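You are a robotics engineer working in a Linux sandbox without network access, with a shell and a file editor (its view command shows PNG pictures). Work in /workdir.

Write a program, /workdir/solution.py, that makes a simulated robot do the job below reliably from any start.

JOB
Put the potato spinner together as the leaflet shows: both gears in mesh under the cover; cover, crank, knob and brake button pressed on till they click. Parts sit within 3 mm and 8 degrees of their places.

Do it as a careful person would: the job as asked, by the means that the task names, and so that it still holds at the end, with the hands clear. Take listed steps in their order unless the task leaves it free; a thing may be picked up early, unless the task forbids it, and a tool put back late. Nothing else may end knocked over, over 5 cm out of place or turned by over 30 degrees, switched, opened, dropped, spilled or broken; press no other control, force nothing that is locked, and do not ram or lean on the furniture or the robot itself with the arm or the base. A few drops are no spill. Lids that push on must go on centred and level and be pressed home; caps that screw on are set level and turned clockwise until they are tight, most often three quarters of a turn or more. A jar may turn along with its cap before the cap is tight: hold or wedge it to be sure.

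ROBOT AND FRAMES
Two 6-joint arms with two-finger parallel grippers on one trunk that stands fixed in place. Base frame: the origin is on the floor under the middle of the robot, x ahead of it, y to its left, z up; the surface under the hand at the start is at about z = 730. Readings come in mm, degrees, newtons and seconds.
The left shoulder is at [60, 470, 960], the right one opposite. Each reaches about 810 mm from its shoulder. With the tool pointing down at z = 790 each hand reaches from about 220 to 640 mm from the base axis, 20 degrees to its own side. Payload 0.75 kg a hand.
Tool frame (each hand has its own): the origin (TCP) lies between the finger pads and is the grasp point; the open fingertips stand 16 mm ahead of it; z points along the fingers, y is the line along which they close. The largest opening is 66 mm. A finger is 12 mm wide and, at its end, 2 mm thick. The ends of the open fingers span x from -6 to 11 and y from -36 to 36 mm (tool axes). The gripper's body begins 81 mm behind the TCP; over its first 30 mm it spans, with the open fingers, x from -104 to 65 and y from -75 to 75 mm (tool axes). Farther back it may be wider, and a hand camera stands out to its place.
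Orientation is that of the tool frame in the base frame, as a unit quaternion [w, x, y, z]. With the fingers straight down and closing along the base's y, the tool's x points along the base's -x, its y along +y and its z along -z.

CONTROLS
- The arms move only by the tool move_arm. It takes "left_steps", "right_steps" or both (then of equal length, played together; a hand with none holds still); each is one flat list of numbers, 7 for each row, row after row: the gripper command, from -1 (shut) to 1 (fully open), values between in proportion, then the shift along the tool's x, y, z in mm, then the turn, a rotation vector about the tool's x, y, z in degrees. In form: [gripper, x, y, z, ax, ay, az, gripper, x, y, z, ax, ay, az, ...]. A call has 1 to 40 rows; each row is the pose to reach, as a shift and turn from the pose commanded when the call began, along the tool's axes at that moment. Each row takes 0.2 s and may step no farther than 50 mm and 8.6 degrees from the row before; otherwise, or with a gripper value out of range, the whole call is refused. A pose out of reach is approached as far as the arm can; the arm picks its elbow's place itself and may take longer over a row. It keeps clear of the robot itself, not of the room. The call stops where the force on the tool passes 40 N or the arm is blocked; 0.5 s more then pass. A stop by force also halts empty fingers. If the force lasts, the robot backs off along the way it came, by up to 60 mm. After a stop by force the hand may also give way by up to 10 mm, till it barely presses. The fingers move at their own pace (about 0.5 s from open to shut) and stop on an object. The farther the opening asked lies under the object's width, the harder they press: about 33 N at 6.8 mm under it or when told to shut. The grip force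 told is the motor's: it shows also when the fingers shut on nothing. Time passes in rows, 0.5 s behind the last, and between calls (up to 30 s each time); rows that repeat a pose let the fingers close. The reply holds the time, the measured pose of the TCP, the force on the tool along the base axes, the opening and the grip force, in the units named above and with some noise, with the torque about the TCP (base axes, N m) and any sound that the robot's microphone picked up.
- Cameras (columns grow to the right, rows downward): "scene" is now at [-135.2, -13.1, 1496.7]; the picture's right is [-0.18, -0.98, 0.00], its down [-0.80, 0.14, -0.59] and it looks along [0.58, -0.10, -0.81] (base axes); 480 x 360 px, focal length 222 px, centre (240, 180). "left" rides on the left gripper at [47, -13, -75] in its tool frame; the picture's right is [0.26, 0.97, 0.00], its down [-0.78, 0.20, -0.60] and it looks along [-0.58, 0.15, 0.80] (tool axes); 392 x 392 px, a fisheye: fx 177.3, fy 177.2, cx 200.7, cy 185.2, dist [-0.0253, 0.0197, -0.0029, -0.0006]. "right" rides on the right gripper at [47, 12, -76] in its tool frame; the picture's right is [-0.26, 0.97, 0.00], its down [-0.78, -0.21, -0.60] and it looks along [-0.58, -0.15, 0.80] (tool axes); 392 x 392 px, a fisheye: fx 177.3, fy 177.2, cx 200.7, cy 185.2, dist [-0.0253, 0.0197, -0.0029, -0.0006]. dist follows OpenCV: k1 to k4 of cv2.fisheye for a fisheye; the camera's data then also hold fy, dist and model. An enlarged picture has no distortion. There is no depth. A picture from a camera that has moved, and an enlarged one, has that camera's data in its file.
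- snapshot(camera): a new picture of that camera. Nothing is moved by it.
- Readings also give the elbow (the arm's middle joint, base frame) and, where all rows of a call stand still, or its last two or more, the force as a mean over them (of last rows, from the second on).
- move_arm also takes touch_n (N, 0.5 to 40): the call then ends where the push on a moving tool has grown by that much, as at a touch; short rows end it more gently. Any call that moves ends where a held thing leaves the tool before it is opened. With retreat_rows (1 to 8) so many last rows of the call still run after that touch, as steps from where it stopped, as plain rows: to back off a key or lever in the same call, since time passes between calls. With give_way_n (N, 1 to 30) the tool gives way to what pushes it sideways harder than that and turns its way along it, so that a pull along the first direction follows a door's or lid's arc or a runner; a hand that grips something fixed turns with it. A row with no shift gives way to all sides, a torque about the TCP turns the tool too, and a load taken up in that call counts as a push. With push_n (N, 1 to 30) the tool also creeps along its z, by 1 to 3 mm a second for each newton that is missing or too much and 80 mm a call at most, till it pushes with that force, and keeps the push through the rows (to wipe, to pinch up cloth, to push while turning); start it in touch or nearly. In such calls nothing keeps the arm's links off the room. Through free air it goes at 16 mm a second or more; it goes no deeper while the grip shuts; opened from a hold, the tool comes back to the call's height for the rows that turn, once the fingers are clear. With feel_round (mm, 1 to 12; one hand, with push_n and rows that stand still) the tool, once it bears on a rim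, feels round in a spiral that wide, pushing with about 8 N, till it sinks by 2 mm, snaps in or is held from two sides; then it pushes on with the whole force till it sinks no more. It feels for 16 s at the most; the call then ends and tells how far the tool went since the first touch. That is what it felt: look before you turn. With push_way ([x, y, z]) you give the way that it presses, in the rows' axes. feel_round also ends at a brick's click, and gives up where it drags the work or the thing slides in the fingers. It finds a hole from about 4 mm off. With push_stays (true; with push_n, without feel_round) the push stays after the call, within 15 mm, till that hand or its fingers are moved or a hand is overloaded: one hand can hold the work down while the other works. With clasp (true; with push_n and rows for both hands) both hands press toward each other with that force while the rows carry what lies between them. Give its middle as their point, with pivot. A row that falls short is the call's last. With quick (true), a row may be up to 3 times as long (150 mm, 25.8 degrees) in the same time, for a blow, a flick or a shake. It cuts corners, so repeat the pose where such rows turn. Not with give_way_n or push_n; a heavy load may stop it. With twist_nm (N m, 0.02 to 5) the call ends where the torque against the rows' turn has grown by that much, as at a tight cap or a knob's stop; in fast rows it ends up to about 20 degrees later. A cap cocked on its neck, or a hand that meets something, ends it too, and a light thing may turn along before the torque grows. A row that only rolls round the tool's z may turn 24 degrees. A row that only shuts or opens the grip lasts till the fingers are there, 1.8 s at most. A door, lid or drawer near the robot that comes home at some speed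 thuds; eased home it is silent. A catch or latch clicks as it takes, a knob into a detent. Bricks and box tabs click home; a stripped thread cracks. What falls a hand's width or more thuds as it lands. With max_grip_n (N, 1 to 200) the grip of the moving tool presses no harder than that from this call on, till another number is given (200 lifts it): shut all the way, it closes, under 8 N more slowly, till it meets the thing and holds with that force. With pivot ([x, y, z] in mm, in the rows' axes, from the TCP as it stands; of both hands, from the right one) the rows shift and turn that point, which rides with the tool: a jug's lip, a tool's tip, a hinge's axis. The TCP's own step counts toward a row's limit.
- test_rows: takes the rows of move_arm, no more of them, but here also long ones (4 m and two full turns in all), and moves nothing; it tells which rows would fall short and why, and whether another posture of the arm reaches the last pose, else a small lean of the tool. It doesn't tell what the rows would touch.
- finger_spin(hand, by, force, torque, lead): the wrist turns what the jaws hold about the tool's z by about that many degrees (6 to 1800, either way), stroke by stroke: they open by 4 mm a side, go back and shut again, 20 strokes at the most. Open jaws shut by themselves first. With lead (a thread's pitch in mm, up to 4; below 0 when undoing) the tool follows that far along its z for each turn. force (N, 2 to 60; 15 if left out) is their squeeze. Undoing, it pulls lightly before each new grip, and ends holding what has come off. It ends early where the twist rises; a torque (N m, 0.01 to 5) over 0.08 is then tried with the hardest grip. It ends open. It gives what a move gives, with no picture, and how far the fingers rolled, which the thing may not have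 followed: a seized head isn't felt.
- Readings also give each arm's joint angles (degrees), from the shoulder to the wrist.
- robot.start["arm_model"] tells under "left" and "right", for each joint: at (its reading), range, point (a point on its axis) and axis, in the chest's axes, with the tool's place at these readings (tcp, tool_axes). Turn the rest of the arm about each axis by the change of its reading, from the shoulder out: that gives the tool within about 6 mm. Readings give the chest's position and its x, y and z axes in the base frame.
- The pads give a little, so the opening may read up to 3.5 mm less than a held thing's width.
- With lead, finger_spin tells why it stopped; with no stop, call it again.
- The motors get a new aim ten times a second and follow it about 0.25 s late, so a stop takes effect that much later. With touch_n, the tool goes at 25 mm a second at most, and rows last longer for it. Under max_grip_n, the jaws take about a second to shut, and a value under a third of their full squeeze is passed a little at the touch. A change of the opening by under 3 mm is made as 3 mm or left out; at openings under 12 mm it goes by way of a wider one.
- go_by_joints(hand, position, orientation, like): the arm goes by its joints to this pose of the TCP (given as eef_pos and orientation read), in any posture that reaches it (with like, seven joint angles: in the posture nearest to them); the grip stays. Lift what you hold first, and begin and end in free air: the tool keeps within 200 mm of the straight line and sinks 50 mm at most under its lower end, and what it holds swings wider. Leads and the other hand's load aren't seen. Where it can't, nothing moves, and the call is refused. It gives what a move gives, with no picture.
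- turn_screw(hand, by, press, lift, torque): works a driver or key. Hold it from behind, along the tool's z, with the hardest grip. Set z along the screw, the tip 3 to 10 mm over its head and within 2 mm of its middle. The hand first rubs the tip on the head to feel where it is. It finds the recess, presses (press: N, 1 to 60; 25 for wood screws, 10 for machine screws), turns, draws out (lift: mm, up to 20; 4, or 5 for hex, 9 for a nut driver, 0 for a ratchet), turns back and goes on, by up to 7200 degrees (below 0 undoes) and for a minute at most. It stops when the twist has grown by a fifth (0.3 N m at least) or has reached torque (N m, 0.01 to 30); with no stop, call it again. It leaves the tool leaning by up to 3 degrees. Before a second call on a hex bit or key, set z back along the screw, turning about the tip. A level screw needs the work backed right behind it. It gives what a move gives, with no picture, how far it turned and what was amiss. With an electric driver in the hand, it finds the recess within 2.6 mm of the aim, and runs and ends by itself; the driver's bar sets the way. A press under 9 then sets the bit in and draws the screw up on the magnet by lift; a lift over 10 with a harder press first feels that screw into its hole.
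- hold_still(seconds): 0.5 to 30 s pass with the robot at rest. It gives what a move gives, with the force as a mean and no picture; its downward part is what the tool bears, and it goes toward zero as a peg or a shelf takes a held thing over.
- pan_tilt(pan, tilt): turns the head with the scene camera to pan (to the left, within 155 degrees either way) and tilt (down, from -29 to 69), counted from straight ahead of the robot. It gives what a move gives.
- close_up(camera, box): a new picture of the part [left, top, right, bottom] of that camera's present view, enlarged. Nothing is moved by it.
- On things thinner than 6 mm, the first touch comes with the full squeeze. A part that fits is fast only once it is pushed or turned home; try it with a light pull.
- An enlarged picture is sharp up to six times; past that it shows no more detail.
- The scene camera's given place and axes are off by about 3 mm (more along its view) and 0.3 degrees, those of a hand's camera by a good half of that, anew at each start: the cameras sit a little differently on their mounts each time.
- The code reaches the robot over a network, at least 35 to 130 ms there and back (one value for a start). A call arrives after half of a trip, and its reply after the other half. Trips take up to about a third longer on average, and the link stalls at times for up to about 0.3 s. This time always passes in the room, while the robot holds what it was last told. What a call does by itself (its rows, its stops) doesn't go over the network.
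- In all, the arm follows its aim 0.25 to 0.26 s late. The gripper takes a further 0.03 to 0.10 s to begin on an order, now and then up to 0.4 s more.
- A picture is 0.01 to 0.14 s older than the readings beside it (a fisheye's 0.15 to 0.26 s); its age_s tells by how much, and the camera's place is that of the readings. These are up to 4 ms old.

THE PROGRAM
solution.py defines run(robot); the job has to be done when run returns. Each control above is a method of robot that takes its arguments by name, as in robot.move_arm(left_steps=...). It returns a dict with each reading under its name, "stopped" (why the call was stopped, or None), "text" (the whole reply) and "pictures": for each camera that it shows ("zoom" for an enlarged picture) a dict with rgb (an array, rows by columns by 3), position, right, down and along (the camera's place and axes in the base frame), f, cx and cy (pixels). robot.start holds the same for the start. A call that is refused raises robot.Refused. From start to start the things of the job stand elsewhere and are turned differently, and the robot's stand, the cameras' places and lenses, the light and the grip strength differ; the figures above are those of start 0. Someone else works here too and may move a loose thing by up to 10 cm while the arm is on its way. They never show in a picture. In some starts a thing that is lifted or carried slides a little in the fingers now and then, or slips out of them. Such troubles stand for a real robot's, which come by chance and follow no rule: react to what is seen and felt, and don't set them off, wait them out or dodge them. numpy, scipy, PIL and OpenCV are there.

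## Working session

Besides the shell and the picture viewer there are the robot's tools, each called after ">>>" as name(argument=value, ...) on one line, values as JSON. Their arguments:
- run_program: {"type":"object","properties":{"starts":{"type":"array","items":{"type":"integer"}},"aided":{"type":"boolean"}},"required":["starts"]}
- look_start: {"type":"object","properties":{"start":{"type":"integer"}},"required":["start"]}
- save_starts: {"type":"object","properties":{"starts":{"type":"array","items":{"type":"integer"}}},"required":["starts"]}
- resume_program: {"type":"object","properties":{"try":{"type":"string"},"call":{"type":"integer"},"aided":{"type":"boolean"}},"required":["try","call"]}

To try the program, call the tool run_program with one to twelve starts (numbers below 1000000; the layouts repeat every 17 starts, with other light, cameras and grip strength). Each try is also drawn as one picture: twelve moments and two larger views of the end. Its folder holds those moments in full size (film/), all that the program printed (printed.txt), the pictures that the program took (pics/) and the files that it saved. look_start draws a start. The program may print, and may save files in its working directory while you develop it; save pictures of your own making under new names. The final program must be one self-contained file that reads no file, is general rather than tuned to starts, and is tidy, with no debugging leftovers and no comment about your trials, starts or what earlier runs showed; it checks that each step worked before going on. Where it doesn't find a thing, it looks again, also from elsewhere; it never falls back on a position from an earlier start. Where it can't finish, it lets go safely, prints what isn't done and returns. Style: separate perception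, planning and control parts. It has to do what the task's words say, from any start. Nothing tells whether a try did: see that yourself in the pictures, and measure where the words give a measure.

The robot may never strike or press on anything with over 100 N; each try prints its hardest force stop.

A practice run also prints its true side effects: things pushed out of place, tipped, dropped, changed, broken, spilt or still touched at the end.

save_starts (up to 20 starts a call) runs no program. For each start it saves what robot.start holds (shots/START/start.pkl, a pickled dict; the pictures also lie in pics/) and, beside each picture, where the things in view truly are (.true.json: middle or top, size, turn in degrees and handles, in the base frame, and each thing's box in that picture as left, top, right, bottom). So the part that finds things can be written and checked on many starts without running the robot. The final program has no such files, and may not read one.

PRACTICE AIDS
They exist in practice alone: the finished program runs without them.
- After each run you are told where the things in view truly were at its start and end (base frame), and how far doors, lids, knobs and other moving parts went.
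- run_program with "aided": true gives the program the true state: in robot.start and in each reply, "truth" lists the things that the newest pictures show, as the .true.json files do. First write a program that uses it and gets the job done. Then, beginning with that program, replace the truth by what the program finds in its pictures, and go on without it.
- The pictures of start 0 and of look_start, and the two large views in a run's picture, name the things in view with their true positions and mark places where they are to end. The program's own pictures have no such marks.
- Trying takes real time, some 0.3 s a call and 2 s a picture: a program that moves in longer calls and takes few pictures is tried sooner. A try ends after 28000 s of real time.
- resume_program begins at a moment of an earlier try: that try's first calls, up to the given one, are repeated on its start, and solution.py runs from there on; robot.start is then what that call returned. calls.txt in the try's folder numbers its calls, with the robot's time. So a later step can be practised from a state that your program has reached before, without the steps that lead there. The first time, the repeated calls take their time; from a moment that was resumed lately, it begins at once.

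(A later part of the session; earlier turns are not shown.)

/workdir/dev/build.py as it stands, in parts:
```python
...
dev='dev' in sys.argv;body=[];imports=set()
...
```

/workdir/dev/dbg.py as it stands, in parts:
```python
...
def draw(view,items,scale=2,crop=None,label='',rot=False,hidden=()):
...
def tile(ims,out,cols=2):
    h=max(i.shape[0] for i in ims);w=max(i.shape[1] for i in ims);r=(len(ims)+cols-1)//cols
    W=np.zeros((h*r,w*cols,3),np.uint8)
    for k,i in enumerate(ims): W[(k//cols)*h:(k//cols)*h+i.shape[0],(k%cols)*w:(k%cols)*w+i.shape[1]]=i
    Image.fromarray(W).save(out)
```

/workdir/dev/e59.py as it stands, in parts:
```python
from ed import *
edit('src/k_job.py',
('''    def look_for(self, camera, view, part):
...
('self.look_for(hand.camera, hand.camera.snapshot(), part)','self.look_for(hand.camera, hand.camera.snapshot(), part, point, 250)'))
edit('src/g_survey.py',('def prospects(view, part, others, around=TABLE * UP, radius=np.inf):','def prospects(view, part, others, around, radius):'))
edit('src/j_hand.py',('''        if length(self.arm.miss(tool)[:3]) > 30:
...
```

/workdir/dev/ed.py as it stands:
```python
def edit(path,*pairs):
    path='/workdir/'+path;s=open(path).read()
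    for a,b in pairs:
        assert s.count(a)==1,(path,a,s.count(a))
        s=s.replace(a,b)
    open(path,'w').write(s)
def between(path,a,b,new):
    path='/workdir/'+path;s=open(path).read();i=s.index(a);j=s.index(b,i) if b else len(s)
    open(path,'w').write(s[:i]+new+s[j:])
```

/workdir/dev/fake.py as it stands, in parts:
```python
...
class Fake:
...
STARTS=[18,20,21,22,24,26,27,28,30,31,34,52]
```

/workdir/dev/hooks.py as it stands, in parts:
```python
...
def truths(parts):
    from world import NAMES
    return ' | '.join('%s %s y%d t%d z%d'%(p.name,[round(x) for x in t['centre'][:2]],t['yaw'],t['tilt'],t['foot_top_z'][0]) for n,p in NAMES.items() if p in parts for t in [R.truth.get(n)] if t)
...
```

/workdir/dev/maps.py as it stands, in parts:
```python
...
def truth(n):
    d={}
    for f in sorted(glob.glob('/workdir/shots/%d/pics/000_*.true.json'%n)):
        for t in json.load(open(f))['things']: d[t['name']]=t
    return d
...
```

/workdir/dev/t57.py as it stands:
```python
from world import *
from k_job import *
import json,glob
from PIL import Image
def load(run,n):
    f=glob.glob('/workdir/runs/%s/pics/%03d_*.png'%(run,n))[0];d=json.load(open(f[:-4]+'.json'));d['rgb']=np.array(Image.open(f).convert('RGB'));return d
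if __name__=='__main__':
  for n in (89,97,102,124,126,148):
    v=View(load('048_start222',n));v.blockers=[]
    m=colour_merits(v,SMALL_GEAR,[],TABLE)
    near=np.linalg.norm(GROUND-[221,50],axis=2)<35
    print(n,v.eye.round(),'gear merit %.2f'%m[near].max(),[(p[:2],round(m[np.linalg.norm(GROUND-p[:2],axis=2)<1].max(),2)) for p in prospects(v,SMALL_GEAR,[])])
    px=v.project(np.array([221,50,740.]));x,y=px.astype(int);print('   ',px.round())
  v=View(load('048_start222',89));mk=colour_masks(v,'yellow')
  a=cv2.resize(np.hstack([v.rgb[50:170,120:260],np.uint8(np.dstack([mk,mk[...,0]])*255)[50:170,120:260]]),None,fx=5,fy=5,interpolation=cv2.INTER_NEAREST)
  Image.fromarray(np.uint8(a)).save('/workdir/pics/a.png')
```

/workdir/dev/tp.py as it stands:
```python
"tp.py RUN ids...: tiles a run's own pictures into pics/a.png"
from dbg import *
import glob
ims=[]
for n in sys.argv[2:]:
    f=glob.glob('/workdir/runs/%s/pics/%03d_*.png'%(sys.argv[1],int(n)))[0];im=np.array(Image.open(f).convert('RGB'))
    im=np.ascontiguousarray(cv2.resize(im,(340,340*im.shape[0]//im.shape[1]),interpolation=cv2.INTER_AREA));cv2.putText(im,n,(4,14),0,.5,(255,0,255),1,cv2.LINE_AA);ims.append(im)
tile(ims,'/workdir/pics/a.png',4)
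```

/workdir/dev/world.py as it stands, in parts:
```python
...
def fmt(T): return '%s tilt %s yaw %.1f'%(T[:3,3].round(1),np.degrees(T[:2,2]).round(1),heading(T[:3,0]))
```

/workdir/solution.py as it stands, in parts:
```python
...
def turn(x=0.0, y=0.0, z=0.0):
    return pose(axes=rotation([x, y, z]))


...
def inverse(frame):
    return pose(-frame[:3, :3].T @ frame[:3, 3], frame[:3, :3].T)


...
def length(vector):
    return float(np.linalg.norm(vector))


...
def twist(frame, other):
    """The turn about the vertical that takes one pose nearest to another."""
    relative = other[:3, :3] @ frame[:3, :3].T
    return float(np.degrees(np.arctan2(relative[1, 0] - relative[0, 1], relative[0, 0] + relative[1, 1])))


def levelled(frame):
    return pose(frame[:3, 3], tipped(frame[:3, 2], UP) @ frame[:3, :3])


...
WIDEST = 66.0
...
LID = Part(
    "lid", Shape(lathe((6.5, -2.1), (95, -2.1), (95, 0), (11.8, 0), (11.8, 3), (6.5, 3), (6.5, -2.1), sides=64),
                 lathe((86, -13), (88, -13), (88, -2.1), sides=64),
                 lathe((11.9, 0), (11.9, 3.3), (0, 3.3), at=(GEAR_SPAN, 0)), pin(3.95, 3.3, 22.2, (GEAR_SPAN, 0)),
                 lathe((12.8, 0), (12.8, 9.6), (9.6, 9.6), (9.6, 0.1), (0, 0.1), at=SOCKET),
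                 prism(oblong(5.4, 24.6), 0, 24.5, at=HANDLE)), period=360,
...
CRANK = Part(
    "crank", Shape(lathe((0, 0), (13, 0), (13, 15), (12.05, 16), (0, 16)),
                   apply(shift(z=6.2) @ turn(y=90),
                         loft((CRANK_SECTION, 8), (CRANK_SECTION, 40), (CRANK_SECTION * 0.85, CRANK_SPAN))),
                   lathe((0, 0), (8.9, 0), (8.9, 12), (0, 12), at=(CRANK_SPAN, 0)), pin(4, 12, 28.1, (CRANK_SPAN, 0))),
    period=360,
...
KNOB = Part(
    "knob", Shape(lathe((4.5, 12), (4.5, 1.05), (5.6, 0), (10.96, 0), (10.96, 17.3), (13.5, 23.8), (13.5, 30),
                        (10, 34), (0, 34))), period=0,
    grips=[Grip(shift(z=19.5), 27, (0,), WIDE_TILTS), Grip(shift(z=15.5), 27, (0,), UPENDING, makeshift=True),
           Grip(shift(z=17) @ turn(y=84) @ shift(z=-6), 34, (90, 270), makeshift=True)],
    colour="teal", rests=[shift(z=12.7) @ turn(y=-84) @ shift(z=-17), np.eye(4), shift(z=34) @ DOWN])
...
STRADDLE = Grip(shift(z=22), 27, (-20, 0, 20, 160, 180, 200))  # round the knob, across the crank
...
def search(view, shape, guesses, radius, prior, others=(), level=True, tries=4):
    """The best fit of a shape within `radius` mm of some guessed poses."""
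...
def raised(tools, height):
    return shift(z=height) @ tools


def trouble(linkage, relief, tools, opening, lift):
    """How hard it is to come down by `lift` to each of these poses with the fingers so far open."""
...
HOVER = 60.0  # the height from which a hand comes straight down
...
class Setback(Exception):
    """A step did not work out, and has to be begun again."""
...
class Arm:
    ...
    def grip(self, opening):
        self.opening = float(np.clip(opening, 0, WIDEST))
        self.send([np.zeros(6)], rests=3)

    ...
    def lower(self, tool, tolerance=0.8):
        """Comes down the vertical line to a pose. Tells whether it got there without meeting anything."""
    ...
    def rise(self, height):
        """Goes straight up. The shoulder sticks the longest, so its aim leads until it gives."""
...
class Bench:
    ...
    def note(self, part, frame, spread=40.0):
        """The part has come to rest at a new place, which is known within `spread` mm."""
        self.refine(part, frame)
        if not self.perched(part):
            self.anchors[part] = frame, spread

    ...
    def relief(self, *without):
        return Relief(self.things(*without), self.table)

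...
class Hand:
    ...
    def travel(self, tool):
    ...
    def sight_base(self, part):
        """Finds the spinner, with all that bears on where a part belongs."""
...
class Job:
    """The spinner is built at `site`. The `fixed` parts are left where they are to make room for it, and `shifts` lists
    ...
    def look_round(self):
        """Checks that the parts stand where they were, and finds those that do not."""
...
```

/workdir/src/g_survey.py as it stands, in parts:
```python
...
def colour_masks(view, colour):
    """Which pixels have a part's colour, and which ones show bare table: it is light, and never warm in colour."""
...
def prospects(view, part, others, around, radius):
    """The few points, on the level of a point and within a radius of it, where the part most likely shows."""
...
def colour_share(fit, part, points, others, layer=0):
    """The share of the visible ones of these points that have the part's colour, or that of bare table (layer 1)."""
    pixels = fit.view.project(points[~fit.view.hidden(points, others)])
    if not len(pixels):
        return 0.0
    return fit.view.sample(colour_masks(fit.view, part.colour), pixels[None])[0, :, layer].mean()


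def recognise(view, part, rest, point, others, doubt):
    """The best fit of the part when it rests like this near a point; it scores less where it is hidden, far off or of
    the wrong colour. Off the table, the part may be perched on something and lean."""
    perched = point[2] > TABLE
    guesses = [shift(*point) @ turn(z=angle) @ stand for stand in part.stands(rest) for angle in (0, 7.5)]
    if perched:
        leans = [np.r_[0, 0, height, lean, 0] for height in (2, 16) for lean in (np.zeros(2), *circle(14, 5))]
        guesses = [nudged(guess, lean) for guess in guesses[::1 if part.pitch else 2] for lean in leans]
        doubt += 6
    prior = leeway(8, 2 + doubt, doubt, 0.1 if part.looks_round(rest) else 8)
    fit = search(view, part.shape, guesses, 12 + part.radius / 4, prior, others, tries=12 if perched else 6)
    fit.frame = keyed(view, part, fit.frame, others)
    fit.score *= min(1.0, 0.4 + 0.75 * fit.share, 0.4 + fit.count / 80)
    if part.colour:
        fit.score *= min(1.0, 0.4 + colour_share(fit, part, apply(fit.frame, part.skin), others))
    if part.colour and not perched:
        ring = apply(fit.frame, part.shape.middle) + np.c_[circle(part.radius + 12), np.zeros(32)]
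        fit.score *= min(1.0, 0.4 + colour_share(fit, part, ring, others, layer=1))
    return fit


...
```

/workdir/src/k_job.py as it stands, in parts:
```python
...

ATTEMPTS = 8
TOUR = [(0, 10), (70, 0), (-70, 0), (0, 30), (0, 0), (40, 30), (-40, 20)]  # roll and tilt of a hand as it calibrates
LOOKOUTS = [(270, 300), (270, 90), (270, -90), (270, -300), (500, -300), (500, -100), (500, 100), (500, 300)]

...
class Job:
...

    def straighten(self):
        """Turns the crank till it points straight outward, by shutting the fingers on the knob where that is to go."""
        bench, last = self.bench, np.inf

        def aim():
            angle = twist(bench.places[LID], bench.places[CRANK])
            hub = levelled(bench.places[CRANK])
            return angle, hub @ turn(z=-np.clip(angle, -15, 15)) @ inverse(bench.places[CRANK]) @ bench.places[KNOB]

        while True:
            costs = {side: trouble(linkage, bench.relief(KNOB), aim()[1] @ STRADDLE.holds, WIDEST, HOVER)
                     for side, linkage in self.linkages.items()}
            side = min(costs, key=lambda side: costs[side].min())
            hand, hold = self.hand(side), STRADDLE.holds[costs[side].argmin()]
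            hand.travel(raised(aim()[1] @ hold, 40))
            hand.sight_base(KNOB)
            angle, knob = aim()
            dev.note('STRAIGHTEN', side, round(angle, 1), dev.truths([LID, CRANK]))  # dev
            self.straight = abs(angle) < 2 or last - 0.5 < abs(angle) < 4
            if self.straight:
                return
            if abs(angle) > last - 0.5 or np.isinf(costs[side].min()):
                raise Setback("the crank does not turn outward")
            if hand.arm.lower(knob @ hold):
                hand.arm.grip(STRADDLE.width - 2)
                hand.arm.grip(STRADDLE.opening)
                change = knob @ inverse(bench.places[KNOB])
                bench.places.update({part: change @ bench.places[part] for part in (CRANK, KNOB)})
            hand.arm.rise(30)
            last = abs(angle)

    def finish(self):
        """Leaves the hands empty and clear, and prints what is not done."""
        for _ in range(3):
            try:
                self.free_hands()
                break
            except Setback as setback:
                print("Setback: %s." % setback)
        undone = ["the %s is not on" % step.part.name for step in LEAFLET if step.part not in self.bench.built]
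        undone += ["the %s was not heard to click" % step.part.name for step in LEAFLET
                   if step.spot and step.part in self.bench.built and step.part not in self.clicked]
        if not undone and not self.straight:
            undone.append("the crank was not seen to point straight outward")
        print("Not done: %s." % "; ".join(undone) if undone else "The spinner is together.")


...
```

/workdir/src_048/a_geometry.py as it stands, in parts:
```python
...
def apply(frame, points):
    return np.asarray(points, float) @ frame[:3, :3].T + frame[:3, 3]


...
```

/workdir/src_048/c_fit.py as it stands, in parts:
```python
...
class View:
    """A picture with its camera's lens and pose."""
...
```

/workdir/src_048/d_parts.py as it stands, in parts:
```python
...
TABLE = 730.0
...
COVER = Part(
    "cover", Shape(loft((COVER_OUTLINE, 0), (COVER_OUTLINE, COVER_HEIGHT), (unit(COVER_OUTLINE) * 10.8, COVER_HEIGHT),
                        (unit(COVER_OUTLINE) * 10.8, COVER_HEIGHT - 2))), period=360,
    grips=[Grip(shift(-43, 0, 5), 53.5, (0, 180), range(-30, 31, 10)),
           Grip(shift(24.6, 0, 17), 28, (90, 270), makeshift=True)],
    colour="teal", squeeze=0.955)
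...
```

```bash
cd /workdir; cmp solution.py dev/final_049.py && echo same; cat > dev/t60.py <<'EOF'
import numpy as np
# start: lid xy yaw | cover xy yaw | crank xy yaw | knob xy | button xy   (true end poses as reported)
D={212:(443,-13,-67,456,-40,-73,470,-74,-66,481,-98,382,-25),213:(417,7,-3,447,5,-1,485,4,1,510,4,402,-55),
214:(394,27,121,379,53,121,360,85,119,348,107,454,48),215:(351,49,42,374,70,43,401,95,43,420,113,384,-5),
216:(383,-33,161,354,-24,161,319,-10,158,296,-1,414,22),217:(398,66,67,410,94,69,423,129,70,432,153,451,31),
218:(461,29,19,490,37,23,525,51,20,549,60,470,-34),219:(477,-4,97,473,27,98,469,63,95,467,89,540,-7),
220:(373,-8,-77,379,-37,-77,388,-74,-76,395,-99,310,-10),221:(441,-33,-82,446,-63,-85,451,-100,-82,454,-125,378,-29),
222:(393,64,19,422,74,21,457,86,18,481,94,402,2),223:(449,0,81,455,30,84,461,67,80,465,92,509,-22),
224:(353,50,59,369,76,60,387,108,60,400,130,399,7),225:(412,-20,-80,418,-49,-82,423,-86,-80,427,-111,349,-18),
226:(444,9,-90,445,-22,-92,444,-59,-91,443,-84,382,21),227:(354,-17,78,360,12,80,369,49,76,375,74,412,-42),
228:(398,13,-100,393,-16,-101,386,-53,-99,382,-79,339,36),229:(404,2,-69,416,-26,-71,429,-60,-67,439,-84,342,-9),
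230:(425,6,-2,455,4,-1,492,2,-5,518,0,411,-56),231:(388,28,120,372,55,120,353,87,120,341,109,447,49),
232:(347,47,42,370,67,45,398,92,39,418,108,380,-7),233:(379,-34,162,351,-25,160,315,-16,167,290,-10,410,21),
238:(449,-24,110,439,5,113,426,40,108,418,64,511,-14),239:(427,99,29,453,114,30,486,131,27,509,142,447,39)}
def loc(p,o,a):
    a=np.radians(a);d=np.subtract(p,o);return np.array([d@[np.cos(a),np.sin(a)],d@[-np.sin(a),np.cos(a)]])
n=np.linalg.norm
for s,v in D.items():
    L,a=v[:2],v[2]
    print(s,'cover %.1f mm %+d | crank %.1f mm %+d | knob on crank %.1f, from lid %.1f | button %.1f'%(n(loc(v[3:5],L,a)-[30.4,0]),v[5]-a,n(loc(v[6:8],L,a)-[67.2,0]),v[8]-a,n(loc(v[9:11],v[6:8],v[8])-[25.2,0]),n(loc(v[9:11],L,a)-[92.2,0]),n(loc(v[11:13],L,a)-[-12.05,-62.1])))
EOF
python dev/t60.py; ls runs/049_start224/pics | grep png | sort -n | sed -n '4,75p' | tr '\n' ' '; echo; ls runs/049_start233/pics | grep png | sort -n | tail -14 | tr '\n' ' '
```

```text
same
212 cover 1.5 mm -6 | crank 1.1 mm +1 | knob on crank 1.2, from lid 2.0 | button 1.5
213 cover 0.5 mm +2 | crank 1.0 mm +4 | knob on crank 0.5, from lid 2.0 | button 0.7
214 cover 0.7 mm +0 | crank 0.7 mm -2 | knob on crank 0.2, from lid 1.8 | button 0.9
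215 cover 0.8 mm +1 | crank 1.0 mm +1 | knob on crank 1.0, from lid 2.4 | button 0.5
216 cover 0.9 mm +0 | crank 1.2 mm -3 | knob on crank 0.6, from lid 2.0 | button 0.6
217 cover 0.1 mm +2 | crank 1.7 mm +3 | knob on crank 0.5, from lid 2.9 | button 0.7
218 cover 1.9 mm +4 | crank 0.5 mm +1 | knob on crank 0.5, from lid 1.3 | button 0.4
219 cover 0.9 mm +1 | crank 0.4 mm -2 | knob on crank 0.9, from lid 1.9 | button 1.4
220 cover 1.0 mm +0 | crank 0.5 mm +1 | knob on crank 1.1, from lid 1.7 | button 0.3
221 cover 0.8 mm -3 | crank 0.8 mm +0 | knob on crank 0.5, from lid 0.7 | button 0.7
222 cover 0.3 mm +2 | crank 0.5 mm -1 | knob on crank 0.2, from lid 0.8 | button 0.7
223 cover 1.2 mm +3 | crank 1.6 mm -1 | knob on crank 0.4, from lid 1.8 | button 0.7
224 cover 0.3 mm +1 | crank 0.7 mm +1 | knob on crank 0.4, from lid 1.1 | button 1.2
225 cover 1.2 mm -2 | crank 0.7 mm +0 | knob on crank 0.4, from lid 1.0 | button 0.9
226 cover 1.2 mm -2 | crank 0.8 mm -1 | knob on crank 0.6, from lid 1.3 | button 0.1
227 cover 0.8 mm +2 | crank 1.1 mm -2 | knob on crank 0.6, from lid 2.0 | button 0.4
228 cover 1.0 mm -1 | crank 0.4 mm +1 | knob on crank 1.1, from lid 1.2 | button 0.4
229 cover 1.2 mm -2 | crank 1.2 mm +2 | knob on crank 0.8, from lid 2.0 | button 0.3
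230 cover 1.0 mm +1 | crank 1.7 mm -3 | knob on crank 0.9, from lid 2.9 | button 0.4
231 cover 1.0 mm +0 | crank 1.6 mm +0 | knob on crank 0.6, from lid 1.5 | button 0.9
232 cover 0.5 mm +3 | crank 1.1 mm -3 | knob on crank 0.4, from lid 2.6 | button 0.5
233 cover 1.0 mm -2 | crank 2.8 mm +5 | knob on crank 0.6, from lid 4.7 | button 0.5
238 cover 0.6 mm +3 | crank 0.9 mm -2 | knob on crank 0.2, from lid 1.5 | button 0.5
239 cover 0.6 mm +1 | crank 0.6 mm -2 | knob on crank 0.7, from lid 2.2 | button 0.5
004_zoom.png 005_zoom.png 006_zoom.png 007_zoom.png 008_zoom.png 009_zoom.png 010_zoom.png 011_zoom.png 012_zoom.png 013_zoom.png 014_zoom.png 015_zoom.png 016_zoom.png 018_zoom.png 019_zoom.png 022_zoom.png 024_zoom.png 028_zoom.png 031_zoom.png 033_zoom.png 037_zoom.png 040_zoom.png 044_zoom.png 046_zoom.png 050_zoom.png 053_zoom.png 055_zoom.png 058_zoom.png 060_zoom.png 074_zoom.png 075_zoom.png 076_zoom.png 079_left.png 080_zoom.png 082_left.png 083_left.png 087_right.png 090_right.png 092_right.png 094_right.png 098_left.png 099_zoom.png 100_zoom.png 103_left.png 110_zoom.png 111_zoom.png 112_zoom.png 114_left.png 115_zoom.png 121_zoom.png 129_zoom.png 145_zoom.png 147_zoom.png 170_zoom.png 178_zoom.png 194_zoom.png 197_zoom.png 220_zoom.png 228_zoom.png 242_zoom.png 245_zoom.png 274_zoom.png 277_left.png 285_left.png 300_left.png 302_left.png 327_zoom.png 330_left.png 332_zoom.png 340_left.png 355_left.png 357_left.png 
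977_zoom.png 984_zoom.png 987_left.png 988_zoom.png 1017_zoom.png 1020_right.png 1021_zoom.png 1022_zoom.png 1040_right.png 1041_zoom.png 1042_zoom.png 1064_right.png 1065_zoom.png 1066_zoom.png 
```

View /workdir/runs/049_start233/film.png

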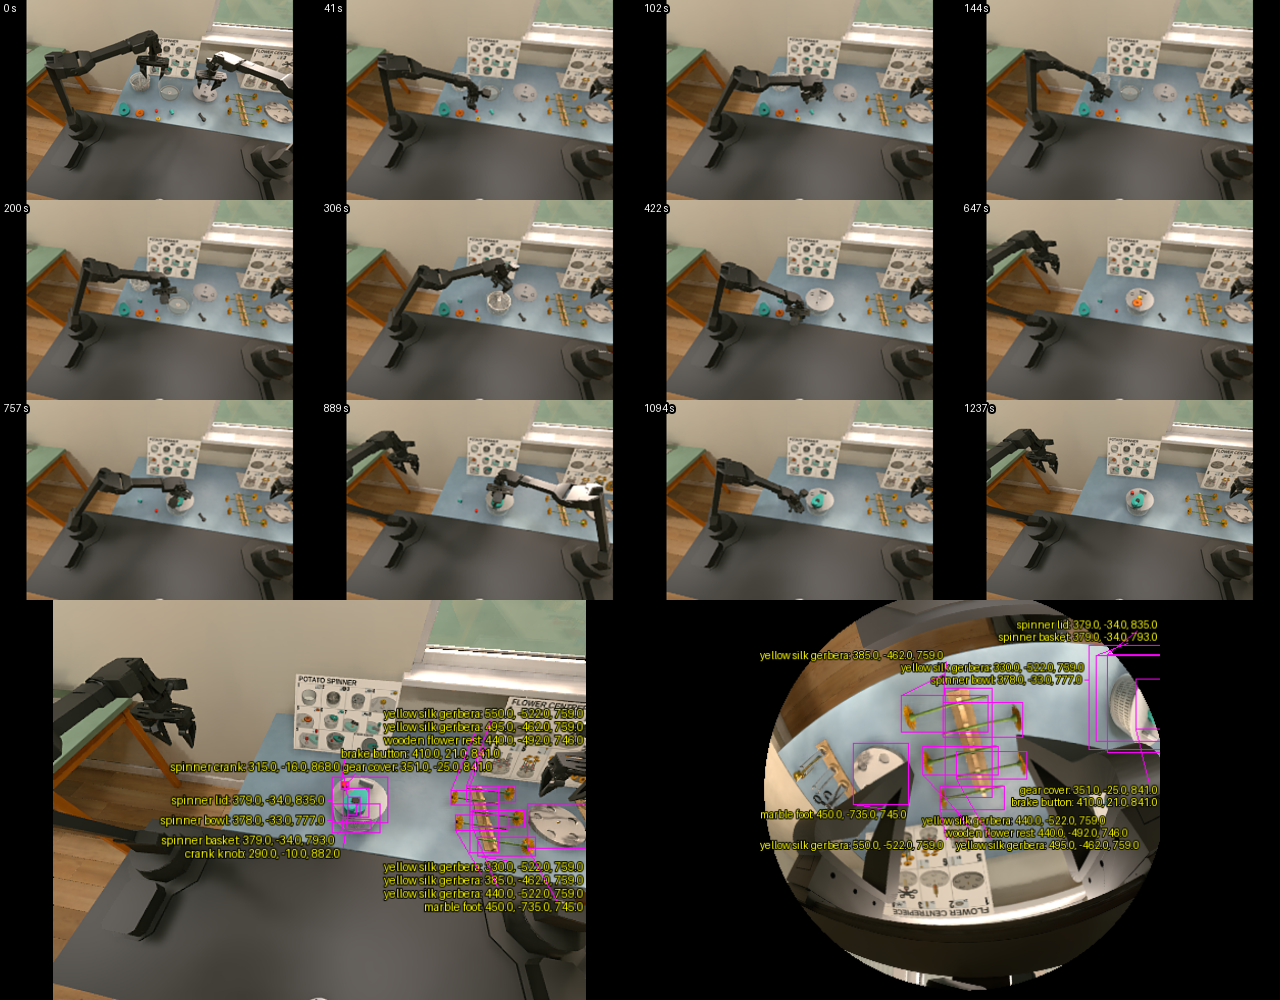

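```bash
cd /workdir; grep -h "STRAIGHTEN" runs/037_start*/out.txt runs/047_start*/out.txt /dev/null -H | sed 's/runs\///; s/\/out.txt:STRAIGHTEN//' | cut -c1-130; cd dev; python tp.py 049_start233 1020 1021 1022 1040 1041 1042 1065 1066; cp ../pics/a.png ../pics/b.png; python tp.py 049_start224 74 75 76 79 80 82 83 114 115 121; tail -48 ../runs/049_start233/calls.txt | awk '{printf "%s:%s ",$1,substr($4,1,1)}'
```

```text
037_start114 right 0.5 lid [375, -35] y160 t0 z816 | crank [311, -12] y161 t2 z852
037_start115 left -1.4 lid [395, 66] y49 t0 z816 | crank [439, 117] y48 t2 z852
037_start116 left -2.1 lid [403, 72] y23 t0 z816 | crank [466, 97] y21 t2 z852
037_start116 left -2.2 lid [403, 72] y23 t0 z816 | crank [466, 97] y21 t2 z852
037_start117 left -5.5 lid [477, -9] y106 t0 z816 | crank [461, 57] y101 t2 z852
037_start117 left -0.6 lid [478, -10] y106 t0 z816 | crank [459, 55] y106 t2 z852
037_start118 left 0.1 lid [388, 43] y50 t0 z816 | crank [431, 94] y49 t2 z852
037_start119 left -2.8 lid [448, -24] y106 t0 z816 | crank [430, 41] y103 t2 z852
037_start119 left -1.8 lid [448, -25] y106 t0 z816 | crank [430, 40] y104 t2 z852
037_start120 left -0.3 lid [338, 65] y29 t0 z816 | crank [397, 98] y28 t2 z852
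037_start121 left -2.6 lid [456, 14] y77 t0 z816 | crank [472, 80] y74 t2 z852
037_start121 left -1.4 lid [455, 14] y77 t0 z816 | crank [471, 80] y75 t2 z852
037_start122 left -0.1 lid [345, 40] y69 t0 z816 | crank [370, 103] y68 t2 z852
037_start123 right 2.2 lid [436, -17] y-69 t0 z816 | crank [461, -80] y-67 t2 z852
037_start123 right 0.3 lid [436, -17] y-69 t0 z816 | crank [460, -80] y-70 t2 z852
037_start124 right 5.8 lid [445, 13] y-90 t0 z816 | crank [448, -55] y-84 t2 z852
037_start124 right 1.0 lid [445, 13] y-90 t0 z816 | crank [445, -55] y-89 t2 z852
037_start125 left -4.6 lid [354, -22] y77 t0 z816 | crank [372, 43] y72 t2 z852
037_start125 left -2.0 lid [354, -22] y77 t0 z816 | crank [372, 43] y73 t2 z852
037_start125 left -2.1 lid [354, -22] y77 t0 z816 | crank [371, 43] y73 t2 z852
047_start156 left -0.2 lid [353, 46] y70 t0 z816 | crank [377, 109] y69 t2 z852
047_start157 right 2.7 lid [429, -15] y-72 t0 z816 | crank [452, -79] y-69 t2 z852
047_start157 right -0.3 lid [429, -15] y-72 t0 z816 | crank [449, -79] y-73 t2 z852
047_start158 right 7.4 lid [440, 11] y-89 t0 z816 | crank [444, -57] y-81 t2 z852
047_start158 right 1.0 lid [440, 11] y-89 t0 z816 | crank [440, -56] y-88 t2 z852
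047_start159 left -1.5 lid [354, -20] y80 t0 z816 | crank [366, 46] y78 t2 z852
047_start161 right 4.7 lid [406, 0] y-68 t0 z816 | crank [433, -63] y-63 t2 z852
047_start161 right -0.5 lid [406, 0] y-68 t0 z816 | crank [430, -63] y-70 t2 z852
047_start162 left 4.0 lid [414, 5] y-3 t0 z816 | crank [482, 4] y2 t2 z852
047_start162 left 1.5 lid [414, 5] y-3 t0 z816 | crank [482, 3] y-1 t2 z852
047_start163 left -0.1 lid [390, 41] y109 t0 z816 | crank [368, 105] y108 t2 z852
047_start164 left 0.3 lid [348, 51] y42 t0 z816 | crank [398, 97] y43 t2 z852
047_start165 right 2.0 lid [341, -86] y152 t0 z816 | crank [281, -55] y154 t2 z852
047_start165 right 0.1 lid [341, -86] y152 t0 z816 | crank [282, -54] y152 t2 z852
047_start168 left -0.8 lid [470, 0] y102 t0 z816 | crank [456, 67] y101 t2 z852
047_start171 left -2.2 lid [332, 67] y41 t0 z816 | crank [384, 111] y39 t2 z852
047_start171 left -1.2 lid [332, 67] y41 t0 z816 | crank [384, 111] y39 t2 z852
961:s 962:c 963:c 964:m 965:m 966:m 967:m 968:m 969:m 970:m 971:m 972:m 973:m 974:m 975:m 976:m 977:m 978:m 979:m 980:m 981:s 982:c 983:c 984:m 985:m 986:m 987:m 988:m 989:m 990:m 991:m 992:m 993:m 994:m 995:m 996:m 997:m 998:m 999:m 1000:m 1001:m 1002:m 1003:m 1004:s 1005:c 1006:c 1007:m 1008:m 
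```

View /workdir/pics/b.png

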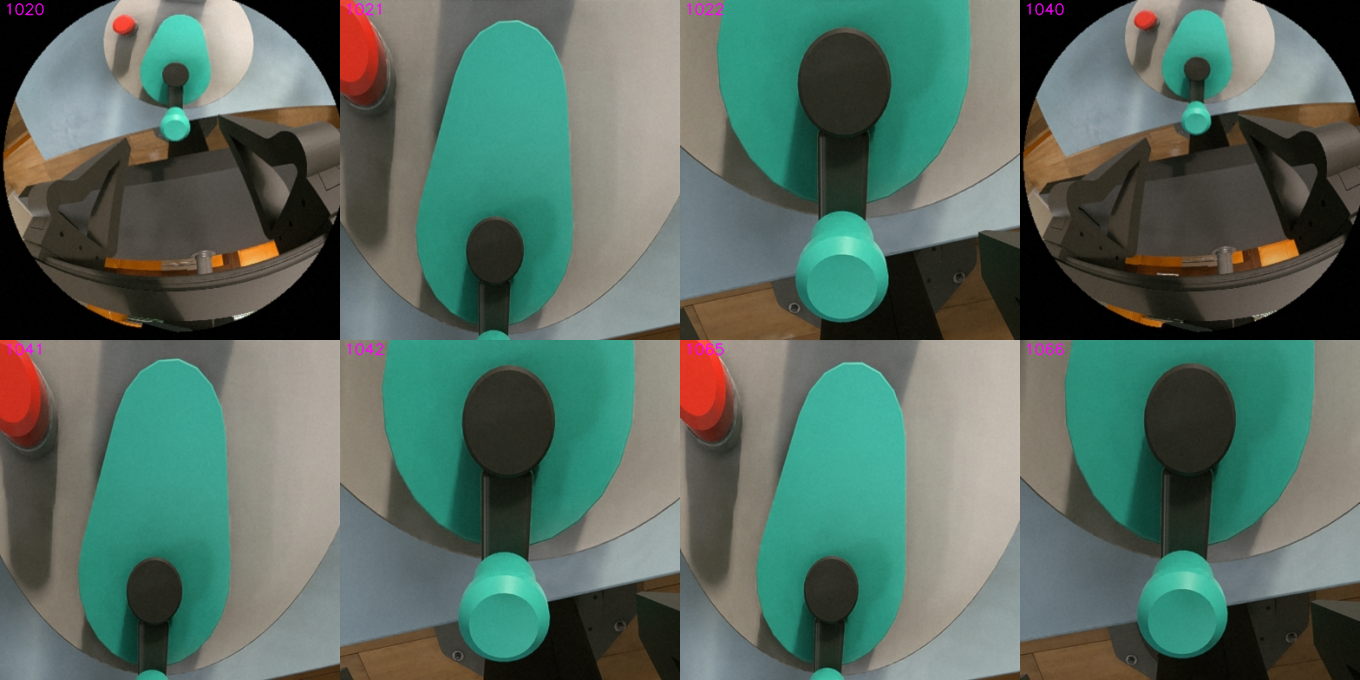

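View /workdir/pics/a.png

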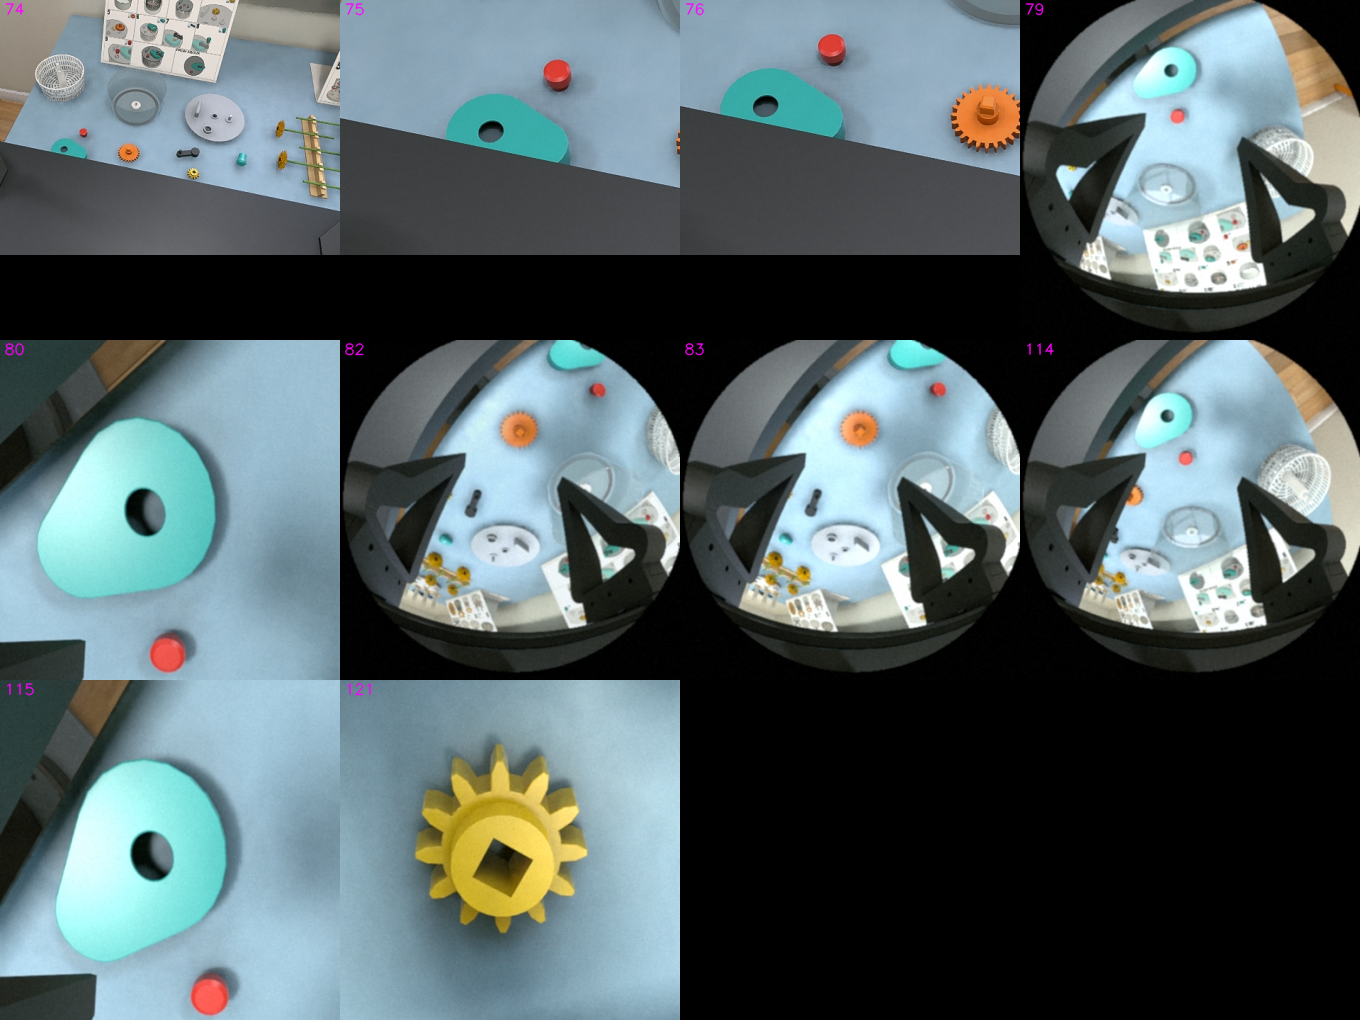

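```bash
cd /workdir/dev; cat > t61.py <<'EOF'
from t57 import *
ims=[]
for a,b in ((79,80),(114,115)):
    v=View(load('049_start224',a));v.blockers=[]
    P=prospects(v,COVER,[],np.r_[270,300,TABLE],250);print(P)
    z=View(load('049_start224',b));z.blockers=[]
    for doubt in (0.65,2.5):
        f=recognise(z,COVER,COVER.rests[0],P[0],[],doubt);print(b,doubt,'score %.2f'%f.score,f.count,fmt(f.frame),apply(f.frame,COVER.shape.middle).round(),'colour',colour_share(f,COVER,apply(f.frame,COVER.skin),[]).round(2))
        ims.append(draw(z,[(COVER.shape,f.frame)],1.0,label='%d %.2f'%(b,f.score)))
    mk=colour_masks(z,'teal');ims.append(np.uint8(np.dstack([mk,mk[...,0]])*255))
tile(ims,'/workdir/pics/a.png',3)
EOF
python t61.py
```

```text
[array([246., 291., 730.])]
80 0.65 score 0.47 222 [235.6 280.1 728.4] tilt [-0.   0.4] yaw 117.1 [243. 266. 741.] colour 0.48
80 2.5 score 0.48 236 [235.3 280.5 727.8] tilt [ 0.7 -0.5] yaw 118.1 [243. 267. 740.] colour 0.49
[array([246., 294., 730.])]
115 0.65 score 0.30 240 [235.6 280.1 727.9] tilt [-0.1  0.2] yaw -121.5 [244. 293. 740.] colour 0.32
115 2.5 score 0.31 245 [235.4 279.1 727.3] tilt [0.6 2.5] yaw -128.5 [245. 292. 739.] colour 0.32
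```

View /workdir/pics/a.png

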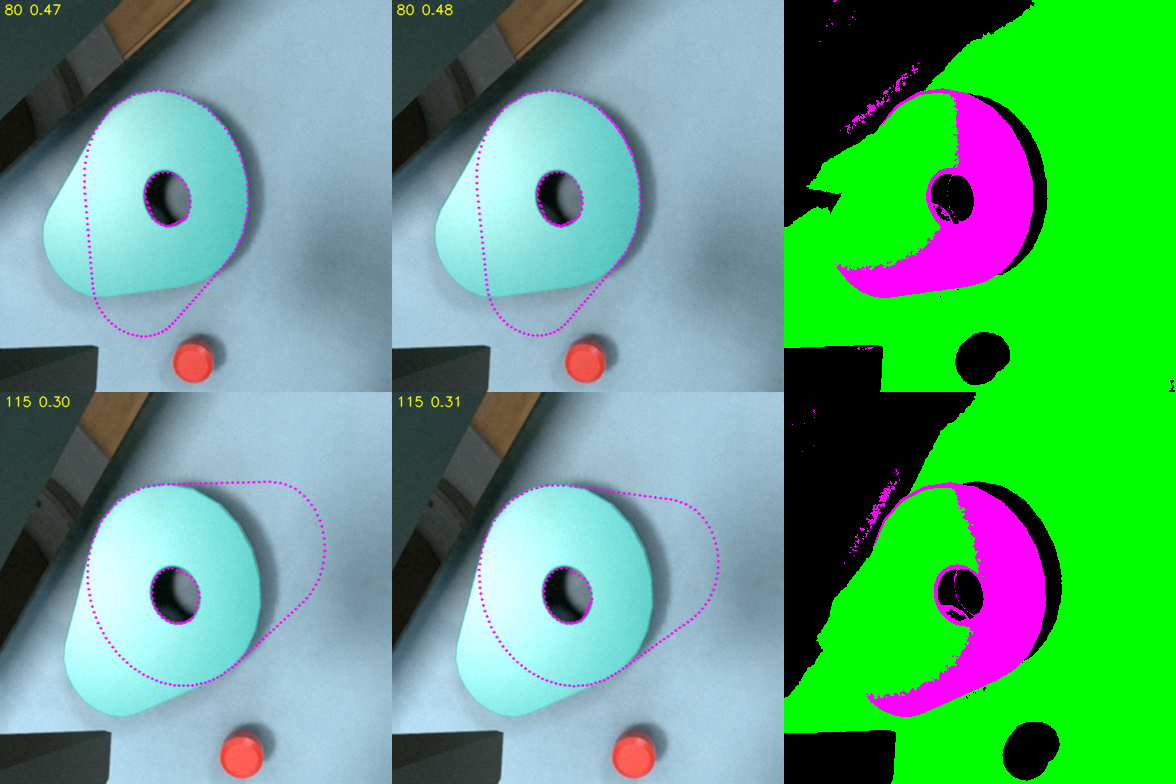

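```bash
cd /workdir/dev; cat > t62.py <<'EOF'
from fake import *
import importlib.util,sys,time
cv2.setNumThreads(1)
sp=importlib.util.spec_from_file_location('sol',['/workdir/dev/final_049.py','/tmp/new.py'][int(sys.argv[1])]);S=importlib.util.module_from_spec(sp);sp.loader.exec_module(S)
for n in STARTS:
    f=Fake(n);f.Refused=KeyError;t=time.process_time()
    j=S.Job(f);j.look_round();got={p.name:F for p,F in j.bench.places.items()};o=[]
    for p,T in f.truth.items():
        if p.name not in got:o.append('MISS '+p.name)
        else:
            d=length((apply(got[p.name],p.shape.middle)-T[:3,3] if p.name=='knob' else (got[p.name]-T)[:3,3])[:2])
            if d>(20 if p.name=='knob' else 9):o.append('OFF %s %.0f'%(p.name,d))
    print(sys.argv[1],n,'%.0fs'%(time.process_time()-t),o,flush=True)
EOF
cat > e60.py <<'EOF'
from ed import *
edit('src/g_survey.py',
('''    fit = search(view, part.shape, guesses, 12 + part.radius / 4, prior, others, tries=12 if perched else 6)
''','''    radius = 12 + part.radius / (2 if part.colour else 4)
    fit = search(view, part.shape, guesses, radius, prior, others, tries=12 if perched else 6)
'''))
EOF
python e60.py; python t61.py; cd ..; python dev/build.py; cp solution.py /tmp/new.py; cp dev/final_049.py solution.py; cd dev; bash two.sh t62.py
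```

```text
[array([246., 291., 730.])]
80 0.65 score 0.78 234 [235.6 280.5 727.4] tilt [-0.2 -0.6] yaw 80.1 [233. 265. 739.] colour 0.62
80 2.5 score 0.79 239 [235.8 280.6 727.6] tilt [-0.8 -0.9] yaw 80.1 [233. 265. 739.] colour 0.62
[array([246., 294., 730.])]
115 0.65 score 0.72 261 [235.8 280.5 727.1] tilt [-0.4 -0.2] yaw 80.0 [233. 265. 739.] colour 0.58
115 2.5 score 0.73 265 [236.  280.6 727.2] tilt [-0.9 -0.3] yaw 79.9 [233. 265. 739.] colour 0.57
0 18 12s ['OFF basket 9', 'MISS small gear', 'OFF large gear 10', 'OFF cover 11', 'OFF knob 24']
0 20 8s ['MISS cover']
0 21 8s []
0 22 9s []
0 24 9s ['OFF bowl 12', 'OFF basket 13', 'OFF lid 12', 'OFF small gear 13', 'OFF large gear 11', 'OFF cover 12', 'OFF crank 10', 'OFF brake button 11']
0 26 8s ['OFF bowl 9']
0 27 7s []
0 28 7s []
0 30 8s []
0 31 7s ['OFF knob 20']
0 34 7s ['OFF knob 21']
0 52 12s ['MISS small gear', 'MISS cover']
1 18 12s ['OFF basket 9', 'MISS small gear', 'OFF large gear 10', 'OFF cover 11', 'OFF knob 24']
1 20 8s ['MISS cover']
1 21 8s []
1 22 10s []
1 24 9s ['OFF bowl 12', 'OFF basket 13', 'OFF lid 12', 'OFF small gear 13', 'OFF large gear 11', 'OFF cover 12', 'OFF crank 10', 'OFF brake button 11']
1 26 8s ['OFF bowl 9']
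1 27 8s []
1 28 8s []
1 30 9s []
1 31 8s ['OFF knob 20']
1 34 7s ['OFF knob 21']
1 52 12s ['MISS small gear', 'MISS cover']
```

```bash
cd /workdir/dev; cat > e61.py <<'EOF'
from ed import *
between('src/k_job.py','    def straighten(self):','    def finish(','''    def straighten(self):
        """Turns the crank till it points straight outward, by shutting the fingers on the knob where that is to go.
        What one push leaves undone is added to the next as a `lead`."""
        bench, lead, last = self.bench, 0.0, np.inf

        def aim():
            crank = bench.places[CRANK]
            angle = np.clip(twist(bench.places[LID], crank) + lead, -CRANK_PUSH, CRANK_PUSH)
            return levelled(crank) @ turn(z=-angle) @ inverse(crank) @ bench.places[KNOB]

        for push in range(16):
            costs = {side: trouble(linkage, bench.relief(KNOB), aim() @ STRADDLE.holds, WIDEST, HOVER)
                     for side, linkage in self.linkages.items()}
            side = min(costs, key=lambda side: costs[side].min())
            hand, hold = self.hand(side), STRADDLE.holds[costs[side].argmin()]
            hand.travel(raised(aim() @ hold, 40))
            hand.sight_base(KNOB)
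            angle = twist(bench.places[LID], bench.places[CRANK])
            dev.note('STRAIGHTEN', side, round(angle, 1), 'lead', round(lead, 1), dev.truths([LID, CRANK]))  # dev
            self.straight = abs(angle) < 1.5 + push / 5
            if self.straight:
                return
            if np.isinf(costs[side].min()):
                break
            if abs(last) < CRANK_PUSH:
                lead = np.clip(lead + 0.8 * angle, -6, 6)
            knob, last = aim(), angle
            if hand.arm.lower(knob @ hold):
                hand.arm.grip(STRADDLE.width - 2)
                hand.arm.grip(STRADDLE.opening)
                change = knob @ inverse(bench.places[KNOB])
                bench.places.update({part: change @ bench.places[part] for part in (CRANK, KNOB)})
            hand.arm.rise(30)
        raise Setback("the crank does not turn outward")

''')
edit('src/k_job.py',('''ATTEMPTS = 8
''','''ATTEMPTS = 8
CRANK_PUSH = 15.0  # the most degrees by which the fingers turn the crank at one go
'''))
EOF
python e61.py; cd ..; python dev/build.py; python dev/lint.py | grep -v ^unused; cp solution.py dev/final_050.py; python dev/build.py dev; python -c "import solution"; rm -rf src_050; cp -r src src_050
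```

```text
undefined self top
attrs never read []
long [] False 2060
```

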